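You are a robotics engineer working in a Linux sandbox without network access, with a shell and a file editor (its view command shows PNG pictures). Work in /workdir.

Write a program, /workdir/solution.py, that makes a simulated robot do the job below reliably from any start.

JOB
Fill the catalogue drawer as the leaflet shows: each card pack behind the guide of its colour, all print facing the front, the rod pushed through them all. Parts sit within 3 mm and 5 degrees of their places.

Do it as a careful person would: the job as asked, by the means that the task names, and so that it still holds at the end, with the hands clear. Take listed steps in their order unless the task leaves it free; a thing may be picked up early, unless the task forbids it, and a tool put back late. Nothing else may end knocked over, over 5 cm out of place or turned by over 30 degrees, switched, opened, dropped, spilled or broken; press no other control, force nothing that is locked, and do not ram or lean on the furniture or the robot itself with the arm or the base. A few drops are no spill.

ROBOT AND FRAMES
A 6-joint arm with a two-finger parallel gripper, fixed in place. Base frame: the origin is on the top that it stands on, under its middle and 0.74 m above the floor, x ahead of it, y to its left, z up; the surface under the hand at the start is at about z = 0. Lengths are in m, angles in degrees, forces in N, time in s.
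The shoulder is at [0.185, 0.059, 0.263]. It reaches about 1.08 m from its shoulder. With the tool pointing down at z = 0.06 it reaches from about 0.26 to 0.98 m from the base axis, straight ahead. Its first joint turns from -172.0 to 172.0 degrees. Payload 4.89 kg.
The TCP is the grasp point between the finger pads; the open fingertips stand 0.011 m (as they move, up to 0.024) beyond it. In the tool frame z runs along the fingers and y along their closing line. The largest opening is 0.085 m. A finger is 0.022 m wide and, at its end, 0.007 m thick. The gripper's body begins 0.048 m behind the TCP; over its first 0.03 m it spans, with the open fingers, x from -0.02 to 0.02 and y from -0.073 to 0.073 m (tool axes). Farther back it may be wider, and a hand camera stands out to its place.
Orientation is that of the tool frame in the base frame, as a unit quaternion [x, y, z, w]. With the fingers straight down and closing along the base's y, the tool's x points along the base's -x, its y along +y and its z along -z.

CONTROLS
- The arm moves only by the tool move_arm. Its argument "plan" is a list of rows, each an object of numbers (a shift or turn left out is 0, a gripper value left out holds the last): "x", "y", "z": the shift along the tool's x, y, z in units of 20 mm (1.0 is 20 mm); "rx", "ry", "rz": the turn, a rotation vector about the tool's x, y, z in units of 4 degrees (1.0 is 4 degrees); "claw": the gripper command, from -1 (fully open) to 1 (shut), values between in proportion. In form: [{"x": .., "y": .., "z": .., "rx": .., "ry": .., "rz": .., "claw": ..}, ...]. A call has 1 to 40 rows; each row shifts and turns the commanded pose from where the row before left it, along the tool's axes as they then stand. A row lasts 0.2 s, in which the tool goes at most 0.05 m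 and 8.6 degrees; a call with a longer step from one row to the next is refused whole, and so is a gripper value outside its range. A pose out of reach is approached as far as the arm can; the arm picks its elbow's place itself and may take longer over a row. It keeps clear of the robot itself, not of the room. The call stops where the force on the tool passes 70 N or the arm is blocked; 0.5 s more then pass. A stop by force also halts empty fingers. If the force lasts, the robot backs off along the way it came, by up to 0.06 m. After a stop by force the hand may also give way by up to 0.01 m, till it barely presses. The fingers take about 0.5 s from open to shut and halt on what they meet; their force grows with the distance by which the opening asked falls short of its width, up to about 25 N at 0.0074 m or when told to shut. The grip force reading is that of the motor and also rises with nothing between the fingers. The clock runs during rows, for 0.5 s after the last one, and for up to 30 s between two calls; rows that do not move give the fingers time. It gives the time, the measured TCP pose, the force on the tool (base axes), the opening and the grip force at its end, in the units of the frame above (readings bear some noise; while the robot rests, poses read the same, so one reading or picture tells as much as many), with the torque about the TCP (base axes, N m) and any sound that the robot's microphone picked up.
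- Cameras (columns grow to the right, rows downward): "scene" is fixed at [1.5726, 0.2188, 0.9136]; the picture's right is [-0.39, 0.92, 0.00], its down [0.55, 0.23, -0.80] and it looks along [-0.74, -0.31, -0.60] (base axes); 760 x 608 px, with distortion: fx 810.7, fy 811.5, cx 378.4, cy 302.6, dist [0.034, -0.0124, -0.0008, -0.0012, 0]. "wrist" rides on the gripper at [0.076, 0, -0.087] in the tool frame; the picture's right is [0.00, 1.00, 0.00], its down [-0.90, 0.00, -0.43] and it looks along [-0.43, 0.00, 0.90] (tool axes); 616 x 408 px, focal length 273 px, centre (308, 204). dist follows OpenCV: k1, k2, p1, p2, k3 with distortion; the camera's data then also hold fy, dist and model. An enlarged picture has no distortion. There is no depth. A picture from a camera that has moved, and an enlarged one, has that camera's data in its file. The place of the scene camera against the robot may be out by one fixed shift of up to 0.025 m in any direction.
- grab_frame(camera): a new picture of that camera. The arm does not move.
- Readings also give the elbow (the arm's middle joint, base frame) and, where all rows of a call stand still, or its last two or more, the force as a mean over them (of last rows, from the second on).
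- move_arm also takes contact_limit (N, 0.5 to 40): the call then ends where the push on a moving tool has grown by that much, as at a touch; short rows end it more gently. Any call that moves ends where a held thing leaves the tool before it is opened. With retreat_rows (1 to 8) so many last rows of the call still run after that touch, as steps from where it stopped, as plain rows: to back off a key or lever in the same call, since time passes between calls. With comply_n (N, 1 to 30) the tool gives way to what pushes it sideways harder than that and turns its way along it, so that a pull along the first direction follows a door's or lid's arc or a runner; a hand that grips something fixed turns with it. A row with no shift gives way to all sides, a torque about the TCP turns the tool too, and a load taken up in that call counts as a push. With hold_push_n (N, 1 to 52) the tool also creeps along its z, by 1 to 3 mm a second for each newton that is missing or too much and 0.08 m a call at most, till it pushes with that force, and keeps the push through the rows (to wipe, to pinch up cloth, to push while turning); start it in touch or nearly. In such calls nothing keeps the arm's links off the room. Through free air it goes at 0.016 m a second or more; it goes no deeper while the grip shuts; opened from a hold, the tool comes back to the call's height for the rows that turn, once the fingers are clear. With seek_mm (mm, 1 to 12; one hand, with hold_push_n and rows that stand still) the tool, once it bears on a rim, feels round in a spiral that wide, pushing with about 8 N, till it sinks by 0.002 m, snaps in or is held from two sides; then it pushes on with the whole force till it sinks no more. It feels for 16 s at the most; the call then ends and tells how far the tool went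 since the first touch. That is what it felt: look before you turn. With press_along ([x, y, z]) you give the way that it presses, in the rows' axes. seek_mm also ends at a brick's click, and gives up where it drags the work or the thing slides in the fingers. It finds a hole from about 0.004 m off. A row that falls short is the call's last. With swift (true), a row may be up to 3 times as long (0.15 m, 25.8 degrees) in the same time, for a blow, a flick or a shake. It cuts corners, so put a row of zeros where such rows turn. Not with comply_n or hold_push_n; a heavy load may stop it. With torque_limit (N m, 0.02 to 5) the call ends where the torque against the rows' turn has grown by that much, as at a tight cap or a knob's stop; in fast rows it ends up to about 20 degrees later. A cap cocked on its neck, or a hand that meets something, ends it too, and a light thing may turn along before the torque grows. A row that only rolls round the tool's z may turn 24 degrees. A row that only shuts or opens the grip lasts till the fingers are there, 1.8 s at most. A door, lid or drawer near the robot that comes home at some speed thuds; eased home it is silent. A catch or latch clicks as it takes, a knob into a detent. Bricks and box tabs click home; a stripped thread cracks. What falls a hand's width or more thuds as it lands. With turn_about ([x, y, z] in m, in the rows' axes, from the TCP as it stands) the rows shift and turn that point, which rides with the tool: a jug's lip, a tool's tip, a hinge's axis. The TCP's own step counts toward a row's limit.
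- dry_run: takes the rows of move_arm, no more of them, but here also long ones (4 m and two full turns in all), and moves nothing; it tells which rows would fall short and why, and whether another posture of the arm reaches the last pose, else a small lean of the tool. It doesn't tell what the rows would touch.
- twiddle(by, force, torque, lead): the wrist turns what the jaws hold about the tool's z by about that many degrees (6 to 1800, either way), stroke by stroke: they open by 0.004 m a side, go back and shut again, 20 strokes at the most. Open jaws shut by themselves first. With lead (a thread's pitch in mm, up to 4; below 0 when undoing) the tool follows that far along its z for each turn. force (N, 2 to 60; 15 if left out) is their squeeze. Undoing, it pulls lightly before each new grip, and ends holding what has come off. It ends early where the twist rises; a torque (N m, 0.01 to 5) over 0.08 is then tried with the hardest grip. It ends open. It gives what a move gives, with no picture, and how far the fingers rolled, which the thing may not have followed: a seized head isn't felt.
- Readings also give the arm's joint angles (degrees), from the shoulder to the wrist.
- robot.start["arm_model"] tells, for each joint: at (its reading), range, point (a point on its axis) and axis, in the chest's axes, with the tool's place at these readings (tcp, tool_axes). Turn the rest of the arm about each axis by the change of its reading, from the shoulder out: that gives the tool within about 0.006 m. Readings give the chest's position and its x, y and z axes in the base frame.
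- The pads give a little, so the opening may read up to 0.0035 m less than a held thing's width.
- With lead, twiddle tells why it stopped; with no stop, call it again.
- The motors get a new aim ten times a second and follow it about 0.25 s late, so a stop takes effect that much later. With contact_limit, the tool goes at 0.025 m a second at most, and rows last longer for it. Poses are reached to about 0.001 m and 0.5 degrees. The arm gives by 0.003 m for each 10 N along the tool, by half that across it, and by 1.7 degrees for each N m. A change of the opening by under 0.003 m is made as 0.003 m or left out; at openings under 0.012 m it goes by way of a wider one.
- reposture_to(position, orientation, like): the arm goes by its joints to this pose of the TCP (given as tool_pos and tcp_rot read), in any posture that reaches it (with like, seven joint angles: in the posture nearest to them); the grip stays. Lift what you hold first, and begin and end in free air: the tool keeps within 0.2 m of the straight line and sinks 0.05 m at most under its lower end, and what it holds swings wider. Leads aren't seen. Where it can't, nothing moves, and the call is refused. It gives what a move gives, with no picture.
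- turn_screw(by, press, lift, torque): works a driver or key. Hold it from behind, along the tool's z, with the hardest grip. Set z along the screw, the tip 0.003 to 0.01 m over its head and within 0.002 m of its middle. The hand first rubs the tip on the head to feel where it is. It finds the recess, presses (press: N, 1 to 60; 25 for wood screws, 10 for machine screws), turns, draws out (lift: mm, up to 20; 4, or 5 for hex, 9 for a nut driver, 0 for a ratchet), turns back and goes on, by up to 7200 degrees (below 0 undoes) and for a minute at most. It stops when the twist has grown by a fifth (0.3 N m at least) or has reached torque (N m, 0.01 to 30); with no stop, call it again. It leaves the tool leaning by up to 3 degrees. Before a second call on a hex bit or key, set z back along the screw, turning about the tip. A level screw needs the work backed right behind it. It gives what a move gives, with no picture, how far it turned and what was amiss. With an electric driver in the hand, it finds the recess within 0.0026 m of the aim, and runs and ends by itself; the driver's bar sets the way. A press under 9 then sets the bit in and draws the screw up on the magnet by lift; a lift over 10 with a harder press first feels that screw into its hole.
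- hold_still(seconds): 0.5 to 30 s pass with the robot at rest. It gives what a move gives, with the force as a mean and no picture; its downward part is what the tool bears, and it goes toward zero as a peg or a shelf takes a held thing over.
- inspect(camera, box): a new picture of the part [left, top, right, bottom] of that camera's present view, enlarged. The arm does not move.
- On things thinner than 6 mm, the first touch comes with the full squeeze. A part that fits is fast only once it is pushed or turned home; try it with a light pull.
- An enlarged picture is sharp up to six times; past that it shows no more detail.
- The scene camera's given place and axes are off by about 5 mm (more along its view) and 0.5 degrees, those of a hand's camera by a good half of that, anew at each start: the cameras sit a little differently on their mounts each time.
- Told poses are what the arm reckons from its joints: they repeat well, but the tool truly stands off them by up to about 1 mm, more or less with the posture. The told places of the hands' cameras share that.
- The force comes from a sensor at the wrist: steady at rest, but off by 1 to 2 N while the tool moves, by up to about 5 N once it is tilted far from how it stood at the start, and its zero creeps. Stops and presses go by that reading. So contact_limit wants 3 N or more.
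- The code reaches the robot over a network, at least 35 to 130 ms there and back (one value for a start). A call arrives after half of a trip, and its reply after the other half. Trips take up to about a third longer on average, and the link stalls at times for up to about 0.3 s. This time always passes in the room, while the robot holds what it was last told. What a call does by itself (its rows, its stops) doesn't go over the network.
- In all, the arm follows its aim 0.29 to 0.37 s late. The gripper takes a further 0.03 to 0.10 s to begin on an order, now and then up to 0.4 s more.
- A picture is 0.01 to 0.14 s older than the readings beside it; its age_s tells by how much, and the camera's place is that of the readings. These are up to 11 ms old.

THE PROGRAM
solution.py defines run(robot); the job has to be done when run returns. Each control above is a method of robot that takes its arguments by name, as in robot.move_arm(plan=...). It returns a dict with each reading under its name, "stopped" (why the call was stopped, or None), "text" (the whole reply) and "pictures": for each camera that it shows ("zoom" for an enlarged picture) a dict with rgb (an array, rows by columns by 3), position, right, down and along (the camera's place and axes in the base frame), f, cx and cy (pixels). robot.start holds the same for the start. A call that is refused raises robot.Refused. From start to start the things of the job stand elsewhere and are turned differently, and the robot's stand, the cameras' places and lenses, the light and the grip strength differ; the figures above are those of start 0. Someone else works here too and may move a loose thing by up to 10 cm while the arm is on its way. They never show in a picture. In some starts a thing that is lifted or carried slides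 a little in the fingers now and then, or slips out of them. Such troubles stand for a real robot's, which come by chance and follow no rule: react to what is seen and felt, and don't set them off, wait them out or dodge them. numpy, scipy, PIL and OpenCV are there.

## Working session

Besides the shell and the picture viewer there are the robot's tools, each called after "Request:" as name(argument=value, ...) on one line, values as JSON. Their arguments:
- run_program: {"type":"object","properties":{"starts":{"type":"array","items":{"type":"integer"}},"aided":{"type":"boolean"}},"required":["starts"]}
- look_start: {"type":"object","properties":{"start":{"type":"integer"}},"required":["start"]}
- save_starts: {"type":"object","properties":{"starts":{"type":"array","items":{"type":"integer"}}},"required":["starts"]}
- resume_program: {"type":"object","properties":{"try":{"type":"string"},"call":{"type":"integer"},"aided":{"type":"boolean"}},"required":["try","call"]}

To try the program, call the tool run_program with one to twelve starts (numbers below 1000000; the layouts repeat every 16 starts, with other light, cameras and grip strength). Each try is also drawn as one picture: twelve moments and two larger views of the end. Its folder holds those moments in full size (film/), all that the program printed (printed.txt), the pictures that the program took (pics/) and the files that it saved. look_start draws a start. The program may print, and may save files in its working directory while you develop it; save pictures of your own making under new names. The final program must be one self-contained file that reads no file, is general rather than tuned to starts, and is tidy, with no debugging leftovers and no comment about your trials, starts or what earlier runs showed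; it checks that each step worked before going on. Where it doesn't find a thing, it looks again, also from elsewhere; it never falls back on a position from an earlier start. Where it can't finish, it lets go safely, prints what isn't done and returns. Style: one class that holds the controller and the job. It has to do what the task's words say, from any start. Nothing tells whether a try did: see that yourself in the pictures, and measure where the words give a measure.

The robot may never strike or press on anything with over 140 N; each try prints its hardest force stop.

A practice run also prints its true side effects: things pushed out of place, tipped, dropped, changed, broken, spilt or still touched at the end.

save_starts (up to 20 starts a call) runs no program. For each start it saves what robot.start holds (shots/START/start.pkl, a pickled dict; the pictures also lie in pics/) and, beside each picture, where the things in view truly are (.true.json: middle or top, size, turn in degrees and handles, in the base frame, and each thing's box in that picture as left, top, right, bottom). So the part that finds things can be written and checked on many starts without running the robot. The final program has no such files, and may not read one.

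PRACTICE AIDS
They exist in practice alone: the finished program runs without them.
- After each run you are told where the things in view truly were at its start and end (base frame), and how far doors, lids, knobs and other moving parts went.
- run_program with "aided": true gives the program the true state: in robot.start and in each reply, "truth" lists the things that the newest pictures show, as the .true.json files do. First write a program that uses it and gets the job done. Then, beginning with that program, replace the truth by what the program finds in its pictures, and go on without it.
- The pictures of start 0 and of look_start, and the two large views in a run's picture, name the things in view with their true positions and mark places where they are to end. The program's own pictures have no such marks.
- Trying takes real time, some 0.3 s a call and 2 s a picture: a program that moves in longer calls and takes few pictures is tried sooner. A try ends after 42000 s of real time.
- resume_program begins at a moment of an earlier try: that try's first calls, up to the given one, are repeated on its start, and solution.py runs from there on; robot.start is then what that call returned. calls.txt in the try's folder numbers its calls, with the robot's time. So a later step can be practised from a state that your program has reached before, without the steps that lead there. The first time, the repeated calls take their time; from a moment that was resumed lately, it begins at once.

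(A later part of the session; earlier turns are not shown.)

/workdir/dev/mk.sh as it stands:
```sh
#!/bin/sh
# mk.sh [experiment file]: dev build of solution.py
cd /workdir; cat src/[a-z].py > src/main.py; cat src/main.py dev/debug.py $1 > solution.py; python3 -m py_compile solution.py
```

```bash
cd /workdir; sh dev/mk.sh; cat src/main.py | sed -n 1,620p
```

```text
"""Fill the catalogue drawer as its leaflet shows and push the rod through.

Things are found by their colour and outline, then measured by fitting the edges of a model to
enlarged pictures. Poses are 4x4 matrices in the base frame; lengths are in m, angles in degrees.
A thing's frame has x along its length and z up. Print faces -y; the drawer's front and the
rod's knob are at +x.
"""
import itertools
from types import SimpleNamespace

import cv2
import numpy as np
from numpy.linalg import inv, norm
from scipy.ndimage import distance_transform_edt
from scipy.optimize import linear_sum_assignment
from scipy.spatial.transform import Rotation

# ---------------------------------------------------------------------------------- geometry


def frames(steps):
    """Poses from rows of (x, y, z, rx, ry, rz): a shift and a rotation vector."""
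    steps = np.asarray(steps, float)
    poses = np.tile(np.eye(4), (len(steps), 1, 1))
    poses[:, :3, :3] = Rotation.from_rotvec(np.radians(steps[:, 3:])).as_matrix()
    poses[:, :3, 3] = steps[:, :3]
    return poses


def frame(x=0, y=0, z=0, rx=0, ry=0, rz=0):
    return frames([(x, y, z, rx, ry, rz)])[0]


def between(first, second):
    """The (x, y, z, rx, ry, rz) that leads from one pose to another, in the first one's axes."""
    step = inv(first) @ second
    return np.r_[step[:3, 3], np.degrees(Rotation.from_matrix(step[:3, :3]).as_rotvec())]


def apply(pose, points):
    return np.asarray(points, float) @ pose[:3, :3].T + pose[:3, 3]


def apply_all(poses, points):
    return np.asarray(points, float) @ poses[:, :3, :3].transpose(0, 2, 1) + poses[:, None, :3, 3]


def raised(pose, height):
    return frame(z=height) @ pose


def heading(pose):
    return np.degrees(np.arctan2(pose[1, 0], pose[0, 0]))


def level(pose):
    """The pose of a thing that stands on the table, without the errors in height and tilt."""
    return frame(*pose[:2, 3], rz=heading(pose))


def unrolled(pose):
    """The pose of a round thing, rolled about its length so that y is level."""
    return frame(*pose[:3, 3], rz=heading(pose)) @ frame(ry=-np.degrees(np.arcsin(pose[2, 0])))


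def unit(vectors):
    return vectors / np.maximum(norm(vectors, axis=-1, keepdims=True), 1e-12)


def boxes_mm(*extents):
    """Boxes as (lower corner, upper corner), from (x0, x1, y0, y1, z0, z1) in mm."""
    return np.sort(np.array(extents, float).reshape(-1, 3, 2)).transpose(0, 2, 1) / 1000


def corners(box):
    return np.array(list(itertools.product(*box.T)))


def box_distance(points, boxes):
    """Signed distance from each point to the nearest box."""
    out = np.maximum(boxes[:, 0] - points[..., None, :], points[..., None, :] - boxes[:, 1])
    return (norm(np.maximum(out, 0), axis=-1) + np.minimum(out.max(-1), 0)).min(-1)


def behind(points, eye, covers):
    """Which points are hidden from the eye by the covers, each given as (pose, boxes)."""
    hidden = np.zeros(len(points), bool)
    for pose, boxes in covers:
        local = apply(inv(pose), points)[:, None]
        ray = apply(inv(pose), eye) - local
        ray = np.where(abs(ray) < 1e-9, 1e-9, ray)
        first, second = (boxes[:, 0] + 2e-5 - local) / ray, (boxes[:, 1] - 2e-5 - local) / ray
        enter, leave = np.minimum(first, second).max(2), np.maximum(first, second).min(2)
        hidden |= ((leave > enter) & (leave > 1e-4) & (enter < 1)).any(1)
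    return hidden


# ------------------------------------------------------------------------------------ shapes


def solid(boxes, spacing):
    """A union of boxes, with short pieces of its creases as (x, y, z, radius) at both ends."""
    starts, axes = [], []
    for (low, high), axis, i, j in itertools.product(boxes, range(3), (0, 1), (0, 1)):
        count = max(1, round((high - low)[axis] / spacing))
        for share in (np.arange(count) + 0.5) / count:
            starts.append(low + (high - low) * np.roll([share, i, j], axis))
            axes.append(axis)
    starts, axes, eye = np.array(starts), np.array(axes), np.eye(3)
    filled = sum(box_distance(starts + 5e-5 * (i * eye[axes - 1] + j * eye[axes - 2]), boxes) < 0
                 for i in (-1, 1) for j in (-1, 1))
    crease = filled % 2 == 1
    starts = np.c_[starts, np.zeros(len(starts))][crease]
    return SimpleNamespace(boxes=boxes, starts=starts, ends=starts + 1e-3 * np.eye(4)[axes[crease]],
                           bounds=np.array([boxes[:, 0].min(0), boxes[:, 1].max(0)]))


def turned(boxes, sections, rims):
    """A round shape, from sections (x0, r0, x1, r1, pieces) and rims (x, r) in mm."""
    starts, ends = [], []
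    for (x, radius), angle in itertools.product(rims, range(0, 360, 20)):
        starts.append(frame(rx=angle) @ [x, radius, 0, 0] / 1000)
        ends.append(frame(rx=angle) @ [x, radius, 1, 0] / 1000)
    for (x0, r0, x1, r1, count), side in itertools.product(sections, (-1, 1)):
        first, last = np.array([[x0, 0, 0, side * r0], [x1, 0, 0, side * r1]]) / 1000
        for share in (np.arange(count) + 0.5) / count:
            starts.append(first + share * (last - first))
            ends.append(starts[-1] + 1e-3 * unit(last - first))
    return SimpleNamespace(boxes=boxes, starts=np.array(starts), ends=np.array(ends),
                           bounds=np.array([boxes[:, 0].min(0), boxes[:, 1].max(0)]))


def patch(length, width, place, gap=0.009):
    """Points on a flat rectangle and on a ring round it, to be matched with a colour."""
    along = np.linspace(-1, 1, 7) * max(0.45 * length, length / 2 - gap)
    across = np.linspace(-1, 1, 3 + int(width / 0.1)) * max(0.35 * width, width / 2 - gap)
    ring = [(x, side * (width / 2 + gap), 0) for x in along for side in (-1, 1)]
    ring += [(side * (length / 2 + gap), y, 0) for y in across for side in (-1, 1)]
    return SimpleNamespace(inside=apply(place, [(x, y, 0) for x in along for y in across]),
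                           ring=apply(place, ring), middle=place[:3, 3],
                           cell=np.clip(width / 5, 0.004, 0.025))


# The leaflet's steps fill the drawer from its back to its front in this order.
ORDER = ("orange", "white", "blue", "yellow", "pink", "green")
TAB = dict(orange=0.0425, white=0.0, blue=-0.0425, yellow=0.0425, pink=0.0, green=-0.0425)
PITCH = 0.033
GROOVES = -0.0765 + PITCH * np.arange(6)
FLOOR, RIM, FRONT_TOP, FRONT_FACE, HOLE_HEIGHT = 0.0065, 0.0523, 0.088, 0.1102, 0.0185
ROD_REST, ROD_PLAY = 0.0173, 0.003
PACK_HEIGHT, BOARD_HEIGHT, TAB_HEIGHT = 0.075, 0.076, 0.096
ROD_TIP, ROD_COLLAR, ROD_KNOB, KNOB_WIDTH = -0.126, 0.1002, 0.124, 0.016
ROD_READY, ROD_HOME = -0.015, ROD_COLLAR - ROD_TIP
ROD_IN_CRADLE = np.array([frame(x=-0.02, z=0.0225), frame(x=0.02, z=0.0225, rz=180)])
SLOTS = [frame(x, y, 0.005) for x in (-0.08, 0.08) for y in (-0.03, 0, 0.03)]
# The drawer swings about its back; by this much at most, so that it stays near its place.
PIVOT, MOST_TURN = frame(x=-0.12), 17
PAGE = frame(z=0.135, rx=60)

SEATS = {"rod": frame(x=FRONT_FACE - ROD_COLLAR, z=ROD_REST)}
SEATS.update({f"{c} pack": frame(x - PITCH / 2, 0, FLOOR, rz=90) for c, x in zip(ORDER, GROOVES)})
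SEATS.update({f"{c} guide": frame(x, 0, FLOOR, rz=90) for c, x in zip(ORDER, GROOVES)})


def drawer_boxes():
    breaks = np.r_[-108, (1000 * GROOVES[:, None] + [-2.1, 2.1]).ravel(), 94.4].reshape(-1, 2)
    ribs = [(x0, x1, 64 * side, 68 * side, 6, 52.3) for x0, x1 in breaks for side in (-1, 1)]
    return boxes_mm((-118, -108, -73, 73, 0, 52.3), (94.4, 110.2, -77, 77, 0, 88),
                    (-108, 94.4, -68, 68, 0, 6), (-108, 94.4, 68, 73, 0, 52.3),
                    (-108, 94.4, -73, -68, 0, 52.3), (110.2, 118, -20, 20, 40, 48), *ribs)


SHAPES = {
    "drawer": solid(drawer_boxes(), 0.005),
    "stand": solid(boxes_mm((-156, 156, -45, 45, 0, 22)), 0.005),
    "cradle": solid(boxes_mm((-85, 85, -18, 18, 0, 8),
                             *[(64 * i, 76 * i, 3 * j, 12 * j, 8, 26)
                               for i in (-1, 1) for j in (-1, 1)]), 0.004),
    "rod": turned(boxes_mm((-118, 118, -1.7, 1.7, -1.7, 1.7), (100, 110, -3.5, 3.5, -3.5, 3.5),
                           (109, 126, -5.5, 5.5, -5.5, 5.5)),
                  [(-126, 0.4, -118.5, 2.5, 6), (-118, 2.5, 99, 2.5, 55), (101, 5, 107, 5, 3),
                   (111, 8, 123, 8, 5)], [(100, 5), (109.7, 8), (125.7, 7)]),
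}
SHAPES.update({f"{c} pack": solid(boxes_mm((-62.5, 62.5, -12, 12, 0, 75)), 0.003) for c in ORDER})
SHAPES.update({f"{c} guide": solid(boxes_mm((-67, 67, -1.5, 1.5, 0, 76),
                                            (1e3 * x - 21, 1e3 * x + 21, -1.5, 1.5, 76, 96)), 0.003)
               for c, x in TAB.items()})
LEAFLET_BOXES = boxes_mm((-210, 210, -152, 152, -100, 0))
# The table's frame lies under the leaflet, which stands with its back to the wall.
TABLE_EDGE, OVERHANG = -0.71, 0.025
WALL_BOXES = boxes_mm((-1500, 1500, 100, 900, -100, 1500))
OFF_TABLE = np.r_[WALL_BOXES, boxes_mm((-1500, 1500, -1500, 1000 * TABLE_EDGE, -100, 1500))]
SHAPES["table"] = solid(boxes_mm((-900, 900, 1000 * TABLE_EDGE, 900, -30, 0)), 0.01)
PACKS, GUIDES = [f"{c} pack" for c in ORDER], [f"{c} guide" for c in ORDER]
PARTS = [name for step in zip(PACKS, GUIDES) for name in step]
THICKNESS = {"rod": 0.005, **dict.fromkeys(PACKS, 0.024), **dict.fromkeys(GUIDES, 0.003)}
CARRY_HEIGHT = 0.12
ABOUT = frame(rz=180)

# How far a pose may be off, as (x, y, z, rx, ry, rz) in the thing's own axes.
ON_TABLE = np.array([0.005, 0.005, 0.0003, 0.1, 0.1, 3])
IN_SLOT = np.array([0.002, 0.0015, 0.0005, 1, 0.3, 0.7])
IN_FINGERS = np.array([0.003, 0.0005, 0.003, 0.5, 3, 0.5])
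IN_SEAT = np.array([0.001, 0.0015, 0.002, 1, 1, 1])
IN_HOLE = np.array([0.004, 0.001, 0.0005, 0, 0.3, 0.7])
FALLEN = np.array([0.005, 0.005, 0.007, 6, 3, 3])
ALONG_WALL = np.array([0, 0.008, 0, 0, 0, 1.5])
# The drawer's grooves repeat, so a fit may catch one groove off: it is begun at several places.
DRAWER_SHIFTS = np.array([frame(x=-k * PITCH / 2) for k in (0, 1, 2, -1)])
GOOD_MATCH = 0.6
FAINT = 0.13

PATCHES = {
    "drawer": patch(0.228, 0.148, frame(x=-0.004, z=RIM), 0.014),
    "stand": patch(0.312, 0.09, frame(z=0.022), 0.012),
    "cradle": patch(0.17, 0.036, frame(z=0.008)),
    "leaflet": patch(0.42, 0.3, PAGE, 0.012),
    "pack": patch(0.125, 0.024, frame(z=PACK_HEIGHT)),
}


def half_turns(name, pose):
    """The four poses in which a part's body fills the same room."""
    middle = frame(*SHAPES[name].boxes[0].mean(0))
    return pose @ middle @ frames(np.c_[np.zeros((4, 3)), 180 * np.eye(4, 3, -1)]) @ inv(middle)


def hems(name):
    """Points a little inside and a little outside the outlines of a part."""
    if name == "rod":
        axis = frames([(x, 0, 0, 20000 * x, 0, 0) for x in np.linspace(ROD_TIP, ROD_KNOB, 50)])
        return axis[:, :3, 3], axis[:, :3, 3] + 0.016 * axis[:, :3, 1]
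    shape = SHAPES[name]
    low, high = shape.bounds + [[-0.013], [0.013]]
    points = np.random.default_rng(0).uniform(low, high, (330, 3))
    points[:, 1] = 0.8 * shape.bounds[1, 1] * np.sign(points[:, 1])
    distance = box_distance(points, shape.boxes * [1, 100, 1])
    return points[(-0.016 < distance) & (distance < -0.003)], points[abs(distance - 0.0085) < 0.004]


# Colours, with the table taken as grey of brightness 1: hue, hue tolerance, least and most
# saturation, and the brightnesses that are too dark and bright enough.
COLOURS = {
    "orange pack": (27, 12, 0.35, 1.1, 1.3, 1.6), "orange guide": (17, 8, 0.62, 1.1, 0.35, 0.45),
    "white pack": (0, 360, -1, 0.14, 1.15, 1.9), "white guide": (0, 360, -1, 0.16, 1.1, 1.4),
    "blue pack": (216, 20, 0.19, 1.1, 0.8, 1), "blue guide": (220, 20, 0.45, 1.1, 0.35, 0.45),
    "yellow pack": (53, 11, 0.3, 1.1, 1, 1.2), "yellow guide": (47, 9, 0.6, 1.1, 0.45, 0.55),
    "pink pack": (335, 29, 0.1, 1.1, 1.2, 1.6), "pink guide": (340, 18, 0.42, 1.1, 0.45, 0.55),
    "green pack": (128, 35, 0.15, 1.1, 0.8, 1), "green guide": (138, 30, 0.33, 1.1, 0.25, 0.35),
    "drawer": (0, 360, 0.2, 1.1, 0.18, 0.22), "stand": (0, 360, 0.25, 1.1, 0.18, 0.22),
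    "cradle": (36, 16, 0.25, 1.1, 0.45, 0.55), "leaflet": (0, 360, -1, 0.11, 1.2, 1.7),
    "rod": (48, 9, 0.26, 0.7, 0.6, 0.8),
}

# ------------------------------------------------------------------------------------- robot

FINGERTIP, FINGER_ROOM = 0.0238, 0.009
WORK_AREA, SURVEY_HEIGHT = (0.6, 0.45), 0.33
SURVEY_STOPS = ((-0.27, -0.1, 200), (0.22, -0.1, 260), (0.22, 0.14, 100), (-0.2, 0.1, 110))
DOWN = frame(rx=180)
SHOULDER = np.array([0.06, 0, 0.263])
UPPER_ARM, UPPER_ARM_SIDE, FOREARM = 0.425, 0.138, 0.392
WRIST_SIDE, WRIST_AHEAD, WRIST_TO_TCP = 0.1333, 0.0997, 0.242
ROBOT_BOXES = boxes_mm((-150, 155, -215, 150, 55, 100), (-130, 140, -110, 110, 0, 200),
                       (-120, -60, -198, -138, 100, 900))
# The elbow has to keep this far from the post on the robot's stand.
POST, POST_ROOM = np.array([-0.09, -0.158]), 0.101
# Spheres (x, y, z, radius) round the gripper's body, its camera and the last link.
HAND_SPHERES = np.array([(0, 0, -80, 35), (0, 42, -62, 22), (0, -42, -62, 22), (-35, 0, -72, 26),
                         (78, 0, -98, 24), (0, 0, -125, 45), (0, 0, -180, 45),
                         (0, 0, -242, 52)]) / 1000
# Spheres along a finger, as (distance from its tip, radius).
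FINGER_SPHERES = np.array([(3.6, 3.6), (14.8, 7), (31.8, 7), (51.8, 13), (70, 16)]) / 1000


def fingertip(opening):
    """How far the fingertips stand beyond the TCP; they swing on links."""
    return np.sqrt(0.05715 ** 2 - (opening / 2 - 0.0062) ** 2) - 0.0331


def hand_boxes(opening):
    """What the gripper hides from a camera, in the tool frame."""
    half, tip = 500 * opening, 1000 * fingertip(opening)
    fingers = [box for side in (-1, 1) for box in (
        (-12.5, 12.5, side * (half + 0.1), side * (half + 16), tip - 50, tip + 1),
        (-21, 21, side * min(half - 2, 22), side * (half + 50), -75, tip - 40))]
    return boxes_mm((-40, 30, -42, 42, -300, -68), (-55, -20, -25, 25, -110, -48), *fingers)


def pinch(x, z, tilt=0, turn=0):
    """The tool's pose, in a thing's frame, with the fingertips on both its faces at (x, z)."""
    return frame(x, 0, z, ry=tilt) @ frame(rz=turn) @ DOWN @ frame(z=-FINGERTIP)


def spare_grasps(name):
    """Ways to hold a fallen pack or guide, by its faces or by its long edges, each with a cost."""
    shape, options = SHAPES[name], []
    (_, face, height), half = shape.boxes[0, 1], np.ptp(shape.bounds, axis=0) / 2
    for x, turn in itertools.product(np.linspace(-0.056, 0.056, 17), (0, 180)):
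        for side, tilt in itertools.product(range(4), (-30, -15, 0, 15, 30)):
            edge = frame(z=half[2], ry=90 * side) @ frame(z=half[0 if side % 2 else 2])
            if box_distance(apply(edge, [(x - 0.01, 0, -0.005), (x + 0.01, 0, -0.005)]),
                            shape.boxes).max() < 0:
                options.append((0.5 + 4 * abs(x), edge @ pinch(x, -0.013, tilt, turn)))
        if box_distance(np.array([x, 0, height + 0.016]), shape.boxes) > 0.014:
            depths = (0.018, 0.01) if name in PACKS else (0.007, 0.0036, 0.0028, 0.002)
< truncated lines 307-323 >
...2, 3], max(pose[2, 3], 0.2), *tip) @ frame(*-pose[:3, 3]) @ pose


def by_edges(grasp):
    return abs(grasp[2, 1]) > 0.7


def width_at(name, grasp):
    """How wide a thing is where the fingers hold it."""
    if by_edges(grasp):
        return SHAPES[name].boxes[0, 1, 2]
    on_knob = name == "rod" and apply(grasp, (0, 0, FINGERTIP))[0] > ROD_COLLAR
    return KNOB_WIDTH if on_knob else THICKNESS[name]


def posture(poses):
    """For tool poses: four joint angles, the arm's bends, and spheres round forearm and wrist."""
    along, across = poses[:, :3, 2], poses[:, :3, 0]
    wrist = poses[:, :3, 3] - WRIST_TO_TCP * along - SHOULDER
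    camera = apply_all(poses, HAND_SPHERES[4:5, :3])[:, 0] - SHOULDER
    radius = np.maximum(norm(wrist[:, :2], axis=1), WRIST_SIDE)
    first = np.arctan2(wrist[:, 1], wrist[:, 0]) - np.arcsin(WRIST_SIDE / radius)
    side = np.c_[-np.sin(first), np.cos(first), 0 * first]
    back = unit(np.cross(side, along))
    forearm_end = wrist + WRIST_AHEAD * back - WRIST_SIDE * side
    cosine = ((forearm_end ** 2).sum(1) - UPPER_ARM ** 2 - FOREARM ** 2) / (2 * UPPER_ARM * FOREARM)
    last = np.arctan2((np.cross(back, across) * along).sum(1), (back * across).sum(1))
    bend = np.arccos(np.clip(cosine, -1, 1))
    forearm = (np.tan(bend / 2)[:, None] * np.cross(forearm_end, side) - forearm_end) / 2
    spheres = np.stack([forearm / 2, forearm / 4, -0.01 * side, 0.06 * side, WRIST_SIDE * side], 1)
    elbow, beside = forearm_end + forearm, UPPER_ARM_SIDE * side
    bends = np.stack([0 * side, beside, elbow + beside, elbow, forearm_end,
                      forearm_end + WRIST_SIDE * side, wrist], 1)
    return SimpleNamespace(first=np.degrees(first), elbow=np.degrees(bend), last=np.degrees(last),
                           camera_gap=norm(np.cross(camera, side), axis=1),
                           post_gap=norm((SHOULDER + elbow)[:, :2] - POST, axis=1),
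                           sideways=np.degrees(np.arcsin(0.999 * (along * side).sum(1))),
                           spheres=SHOULDER + forearm_end[:, None] + spheres,
                           bends=SHOULDER + bends)


def arm_boxes(tool):
    """What the arm's links hide from a camera, as a chain of cubes."""
    bends = posture(tool[None]).bends[0]
    middles = np.concatenate([np.linspace(a, b, 2 + int(norm(b - a) / 0.08))
                              for a, b in zip(bends, bends[1:])])
    return np.stack([middles - 0.06, middles + 0.06], axis=1)


def overreach(poses):
    """By how many degrees in all the poses pass the joints' limits."""
    joints = posture(np.array(poses))
    return np.maximum([-105.7 - joints.first, 17 - joints.elbow, joints.elbow - 157.5,
                       abs(joints.sideways) - 58, abs(joints.last) - 171,
                       25 - 200 * joints.camera_gap, 200 * (POST_ROOM - joints.post_gap)], 0).sum()


def reachable(*poses):
    return overreach(poses) == 0


def sweep(start, goal, pace=0.045):
    """Poses along a straight line, turning the way that keeps the last joint in its range."""
    joints = posture(np.array([start, goal]))
    spin = np.diff(joints.first - joints.last)[0]
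    rest = between(frame(rz=spin) @ start, goal)[3:]
    shift = goal[:3, 3] - start[:3, 3]
    turn_pace = min(8.0, 400 * pace)
    count = int(np.ceil(max(norm(shift) / pace, (abs(spin) + norm(rest)) / turn_pace, 0.5)))
    share = np.arange(1, count + 1)[:, None] / count
    poses = frames(share * [0, 0, 0, 0, 0, spin]) @ start @ frames(share * np.r_[0, 0, 0, rest])
    poses[:, :3, 3] = start[:3, 3] + share * shift
    return poses


# ---------------------------------------------------------------------------------- pictures


def project(view, points):
    """Pixels of points that are given in the camera's axes."""
    return points[..., :2] / np.maximum(points[..., 2:], 1e-3) * view.focal + view.centre


def in_picture(view, pixels, margin):
    return ((pixels > margin) & (pixels < view.size - 1 - margin)).all(-1)


def sample(image, pixels):
    return cv2.remap(image, pixels.astype(np.float32), None, cv2.INTER_LINEAR,
                     borderMode=cv2.BORDER_REPLICATE)


def scan_edges(view, to_camera, starts, ends, span):
    """Look for edges on a line across each piece of a model's edge, span to either side.

    Gives the steps along that line in pixels, the clarity (0 to 1) and exact place of the edge at
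    each step, and how many pixels the piece moves with each number of its pose and the camera's.
    """
    local = apply(to_camera, starts)
    pixels = project(view, local)
    tangents = unit(project(view, apply(to_camera, ends)) - pixels)
    normals = tangents @ [[0, 1], [-1, 0]]
    scale = view.focal / np.maximum(local[:, 2], 0.02)
    count = np.ceil(2 * max(span * scale.mean(), 2)) + 2
    steps = 0.5 * np.arange(-count, count + 1)
    line = pixels[:, None] + steps[:, None] * normals[:, None]
    profile = sum(sample(view.image, line + d * tangents[:, None]) for d in (-1.5, 0, 1.5)) / 3
    contrast = norm(profile[:, 2:] - profile[:, :-2], axis=2)
    before, peak, after = contrast[:, :-2], contrast[:, 1:-1], contrast[:, 2:]
    fine = np.clip(0.25 * (before - after) / np.minimum(before - 2 * peak + after, -1e-6), -1, 1)
    plane = np.c_[normals, -(normals * (pixels - view.centre)).sum(1) / view.focal]
    own = plane @ to_camera[:3, :3]
    slopes = np.c_[own, np.radians(np.cross(starts, own)),
                   -plane, np.radians(np.cross(plane, local))] * scale[:, None]
    clarity = ((peak >= after) & (peak > before)) * np.clip(peak / 6 - 0.5, 0, 1)
    return SimpleNamespace(steps=steps[2:-2], places=steps[2:-2] + fine, scale=scale.mean(),
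                           clarity=clarity, slopes=slopes, pieces=np.arange(len(starts)))


def importance(scans, free):
    """Each piece's share in fixing the pose: a short end may count as much as a long side."""
    slopes = [scan.slopes * free / scan.scale / 0.001 for scan in scans]
    every = np.concatenate(slopes)
    doubt = inv(every.T @ every / len(every) + 0.3 * np.eye(12))
    shares = [(part @ doubt * part).sum(1) + 0.5 for part in slopes]
    return [part / sum(map(np.sum, shares)) for part in shares]


def settle(scans, free, total):
    """A robust least-squares step onto the nearest edges, and the share that lie on one."""
    normal, pull, match = np.eye(12), -total, 0.0
    for scan, share in zip(scans, importance(scans, free)):
        best = scan.pieces, (scan.clarity / (1 + (2 * scan.places / scan.steps[0]) ** 2)).argmax(1)
        offsets, clarity = scan.places[best], scan.clarity[best]
        noise = np.hypot(0.4, 0.00015 * scan.scale)
        match += share @ (clarity * np.exp(-0.5 * (offsets / (noise + 0.0005 * scan.scale)) ** 2))
        weights = clarity / (1 + (offsets / noise / 2) ** 2) ** 2 * min(1, 40 / len(offsets))
        slopes = scan.slopes * free / noise
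        normal = normal + slopes.T @ (weights[:, None] * slopes)
        pull = pull + slopes.T @ (weights * offsets / noise)
    return np.linalg.solve(normal, pull), match


def balanced(rgb, grey):
    """The picture in units of the grey, with overexposed white kept white."""
    colours, glare = rgb / grey, np.clip((rgb - 225) / 20, 0, 1)
    return colours + glare * (1.05 * colours.max(2, keepdims=True) - colours)


def colour_map(view, grey, name, shade):
    """How well each pixel has a thing's colour (0 to 1); NaN on the robot's dark parts.

    A pixel that is only too dark gets the value of shade.
    """
    hue, saturation, value = cv2.split(cv2.cvtColor(balanced(view.rgb, grey), cv2.COLOR_RGB2HSV))
    middle, tolerance, least, most, dark, bright = COLOURS[name]
    margin = np.minimum.reduce([(tolerance - abs((hue - middle + 180) % 360 - 180)) / 6,
                                (saturation - least) / 0.08, (most - saturation) / 0.08,
                                np.maximum((value - dark) / (bright - dark), shade) - 0.5])
    if name == "leaflet":
        margin = cv2.morphologyEx(margin, cv2.MORPH_CLOSE, np.ones((65, 65)))
    if name == "rod":
        margin = cv2.dilate(margin, np.ones((7, 7)))
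    return np.where((value < 0.55) & (saturation < 0.25), np.nan, np.clip(margin + 0.5, 0, 1))


class DrawerJob:
    """The arm's controller, what it knows of the table, and the steps of the job."""

    def __init__(self, robot):
        self.robot = robot
        self.random = np.random.default_rng(0)
        self.held = None
        self.grasp = None
        self.in_hand = None
        self.taken_from = None
        self.pace = 0.045
        self.read(robot.start)
        self.aim = self.tool
        self.mounts = {"wrist": np.eye(4), "scene": np.eye(4)}
        self.lenses = {name: self.as_view(name, robot.start["pictures"][name])
                       for name in self.mounts}
        self.camera_in_tool = inv(self.tool) @ self.lenses["wrist"].told
        scene = self.lenses["scene"].told
        self.middle = scene[:2, 3] + scene[:2, 2] * (0.05 - scene[2, 3]) / scene[2, 2]
        self.grey = {}
        self.poses = {}
        self.leaflet = None
        self.table = None
        self.seated = []
        self.frontward = None
        self.drawer_turned = 0
        self.last_seen = {}
        self.threaded = 0.0

    # ------------------------------------------------------------------------------- motion

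    def read(self, reply):
        self.tool = np.eye(4)
        self.tool[:3, :3] = Rotation.from_quat(reply["tcp_rot"]).as_matrix()
        self.tool[:3, 3] = reply["tool_pos"]
        self.opening = reply["gripper_width"]
        self.force = np.array(reply["wrist_force"])
        self.stopped = reply.get("stopped")
        if self.held:
            self.poses[self.held] = self.tool @ self.in_hand
            width = width_at(self.held, inv(self.in_hand))
            if self.opening < max(0.4 * width, width - 0.007):
                name, self.held = self.held, None
                self.lose(name, "slipped out of the fingers")

    def lose(self, name, how="isn't where it was"):
        """Forget where a thing is, so that it is searched for, and break off the step."""
        if name in self.poses:
            self.last_seen[name] = self.poses.pop(name)
        raise RuntimeError(f"the {name} {how}")

    def follow(self, path, **options):
        """Run through the poses; tell whether the arm got to the end without a stop."""
        for begin in range(0, len(path), 39):
            poses = np.array([self.aim, *path[begin:begin + 39]])
            rows = [between(a, b) / [0.02, 0.02, 0.02, 4, 4, 4] for a, b in zip(poses, poses[1:])]
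            plan = [dict(zip(("x", "y", "z", "rx", "ry", "rz"), map(float, row))) for row in rows]
            reply = self.robot.move_arm(plan=plan + [{"x": 0.0}], **options)
            self.read(reply)
            self.aim = poses[-1]
            miss = between(self.aim, self.tool)
            if self.stopped or norm(miss[:3]) > 0.008 or norm(miss[3:]) > 3:
                line = np.concatenate([sweep(a, b, 0.0005) for a, b in zip(poses, poses[1:])])
                apart = line - self.tool
                off = norm(apart[:, :3, 3], axis=1) + norm(apart, axis=(1, 2)) / 20
                self.aim = line[off.argmin()] if off.min() < 0.0025 else self.tool
                return False
            # The commanded pose isn't told: let its estimate drift toward the readings.
            if norm(self.force) < 5:
                self.aim = self.aim @ frame(*0.1 * miss)
        return True

    def move(self, goal, pace=0.045, **options):
        return self.follow(sweep(self.aim, goal, pace), **options)

    def feel(self, legs, limit=4):
        """Go through (pose, pace) legs, ending at a touch; tell whether nothing was touched."""
        starts = [self.aim] + [pose for pose, _ in legs]
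        path = np.concatenate([sweep(a, b, pace) for a, (b, pace) in zip(starts, legs)])
        return self.follow(path, contact_limit=limit)

    def grip(self, opening):
        self.read(self.robot.move_arm(plan=[{"claw": float(np.clip(1 - opening / 0.0425, -1, 1))}]))

    def obstacles(self, ignore=()):
        found = [(np.eye(4), ROBOT_BOXES)]
        if self.leaflet is not None:
            found += [(self.leaflet @ PAGE, LEAFLET_BOXES), (self.table, WALL_BOXES)]
            found += [(self.table, SHAPES["table"].boxes)] * ("table" not in ignore)
        return found + [(pose, SHAPES[name].boxes[:6]) for name, pose in self.poses.items()
                        if name != self.held and name not in ignore]

    def room(self, points, ignore=()):
        """Distance from each point to the nearest known thing."""
        return np.min([box_distance(apply(inv(pose), points), boxes)
                       for pose, boxes in self.obstacles(ignore)], axis=0)

    def clearance(self, poses, ignore=(), opening=None, bare=False):
        """For each tool pose, the room left round the wrist, the hand and what it holds."""
        opening = self.opening if opening is None else opening
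        fingers = [(x, side * (opening / 2 + r), fingertip(opening) - back, r)
                   for side in (-1, 1) for x in (-0.007, 0.007) for back, r in FINGER_SPHERES]
        spheres = np.r_[HAND_SPHERES, fingers]
        if self.held and not bare:
            outline = SHAPES[self.held].starts
            outline = outline[::len(outline) // 45]
            spheres = np.r_[spheres, np.c_[apply(self.in_hand, outline[:, :3]), abs(outline[:, 3])]]
        centres = np.concatenate([apply_all(poses, spheres[:, :3]), posture(poses).spheres], axis=1)
        return (self.room(centres, ignore) - np.r_[spheres[:, 3], [0.05] * 5]).min(1)

    def route(self, goal):
        """A short path to the goal that keeps clear of what is known."""
        def through(detours):
            stops = [self.aim] + [frame(*shift) @ line[int(share * (len(line) - 1))]
                                  for share, shift in zip((0.15, 0.5, 0.85), detours)] + [goal]
            return list(zip(stops, stops[1:]))

        def rate(legs):
            poses = np.concatenate([sweep(a, b, 0.015) for a, b in legs])
            gaps, excess = self.clearance(poses), overreach(poses[len(poses) // 10:])
            length = norm(np.diff(poses[:, :3, 3], axis=0), axis=1).sum()
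            cost = length + excess + 0.3 * (np.maximum(1 - gaps / 0.02, 0) ** 3).sum()
            return (cost + 1, -1) if excess else (cost, gaps.min())

        line = sweep(self.aim, goal, 0.01)
        stops = [upright(end) for end in (self.aim, goal) if end[2, 2] > -0.5]
        ways = [[(self.aim, goal)]] + [[(self.aim, stop), (stop, goal)] for stop in stops]
        (cost, gap), best = min(((rate(way), way) for way in ways), key=lambda rated: rated[0])
        detours = np.zeros((3, 3))
        wanted = min(0.018, self.clearance(np.array([self.aim, goal])).min() - 0.002)
        for trial in range(400):
            if gap >= wanted and trial % 80 == 0:
```

```bash
cd /workdir; sh dev/mk.sh; cp src/main.py solution.py; cp src/main.py dev/solution_v84.py; python3 -m pyflakes solution.py 2>&1 | head; grep -n "truth\|open(\|pickle\|imwrite\|print(" solution.py; cat dev/chk2.py; cat dev/knobs.py
```

```text
python3.13: No module named pyflakes
1584:                print(f"While making room for the rod: {trouble}.")
1752:                    print(f"Trying again: {setbacks[-1]}.")
1771:            print(f"While letting go: {trouble}.")
1782:            print(f"Stopping: {trouble}.")
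1785:        print(f"Not in place: {', '.join(missing)}." if missing else "The drawer is filled.")
# compact input: start  dx dy yaw  then x y (mm) of green pack, green guide, pink pack ... orange guide
import sys,numpy as np
for l in sys.stdin:
    v=list(map(float,l.split()))
    if not v: continue
    c=np.array(v[1:3]); P=np.array(v[4:]).reshape(12,2); x=np.array([[-93+33*k,-76.5+33*k] for k in range(5,-1,-1)]).ravel()
    a=np.radians(v[3]); R=np.array([[np.cos(a),np.sin(a)],[-np.sin(a),np.cos(a)]])
    o=(P-c)@R.T-np.c_[x,0*x]; n=np.linalg.norm(o,axis=1)
    print(int(v[0]),'worst pack %.1f'%n[::2].max(),np.round(o[::2][n[::2].argmax()],1),'worst guide %.1f'%n[1::2].max())
# knobs.py GLOB out.png : the last two close-ups of the rod's knob in each run
import sys,glob,cv2,numpy as np
tiles=[]
for r in sorted(glob.glob('/workdir/runs/'+sys.argv[1])):
    ps=sorted(glob.glob(r+'/pics/*_zoom.png'),key=lambda p:int(p.split('/')[-1].split('_')[0]))
    t=np.hstack([cv2.resize(cv2.imread(p),(308,204),interpolation=cv2.INTER_AREA) for p in ps[-6:-4]])
    cv2.putText(t,r.split('start')[-1],(5,20),0,.7,(0,255,255),2); tiles.append(t)
if len(tiles)%2: tiles.append(0*tiles[0])
cv2.imwrite(sys.argv[2],np.vstack([np.hstack(tiles[i:i+2]) for i in range(0,len(tiles),2)]))
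```

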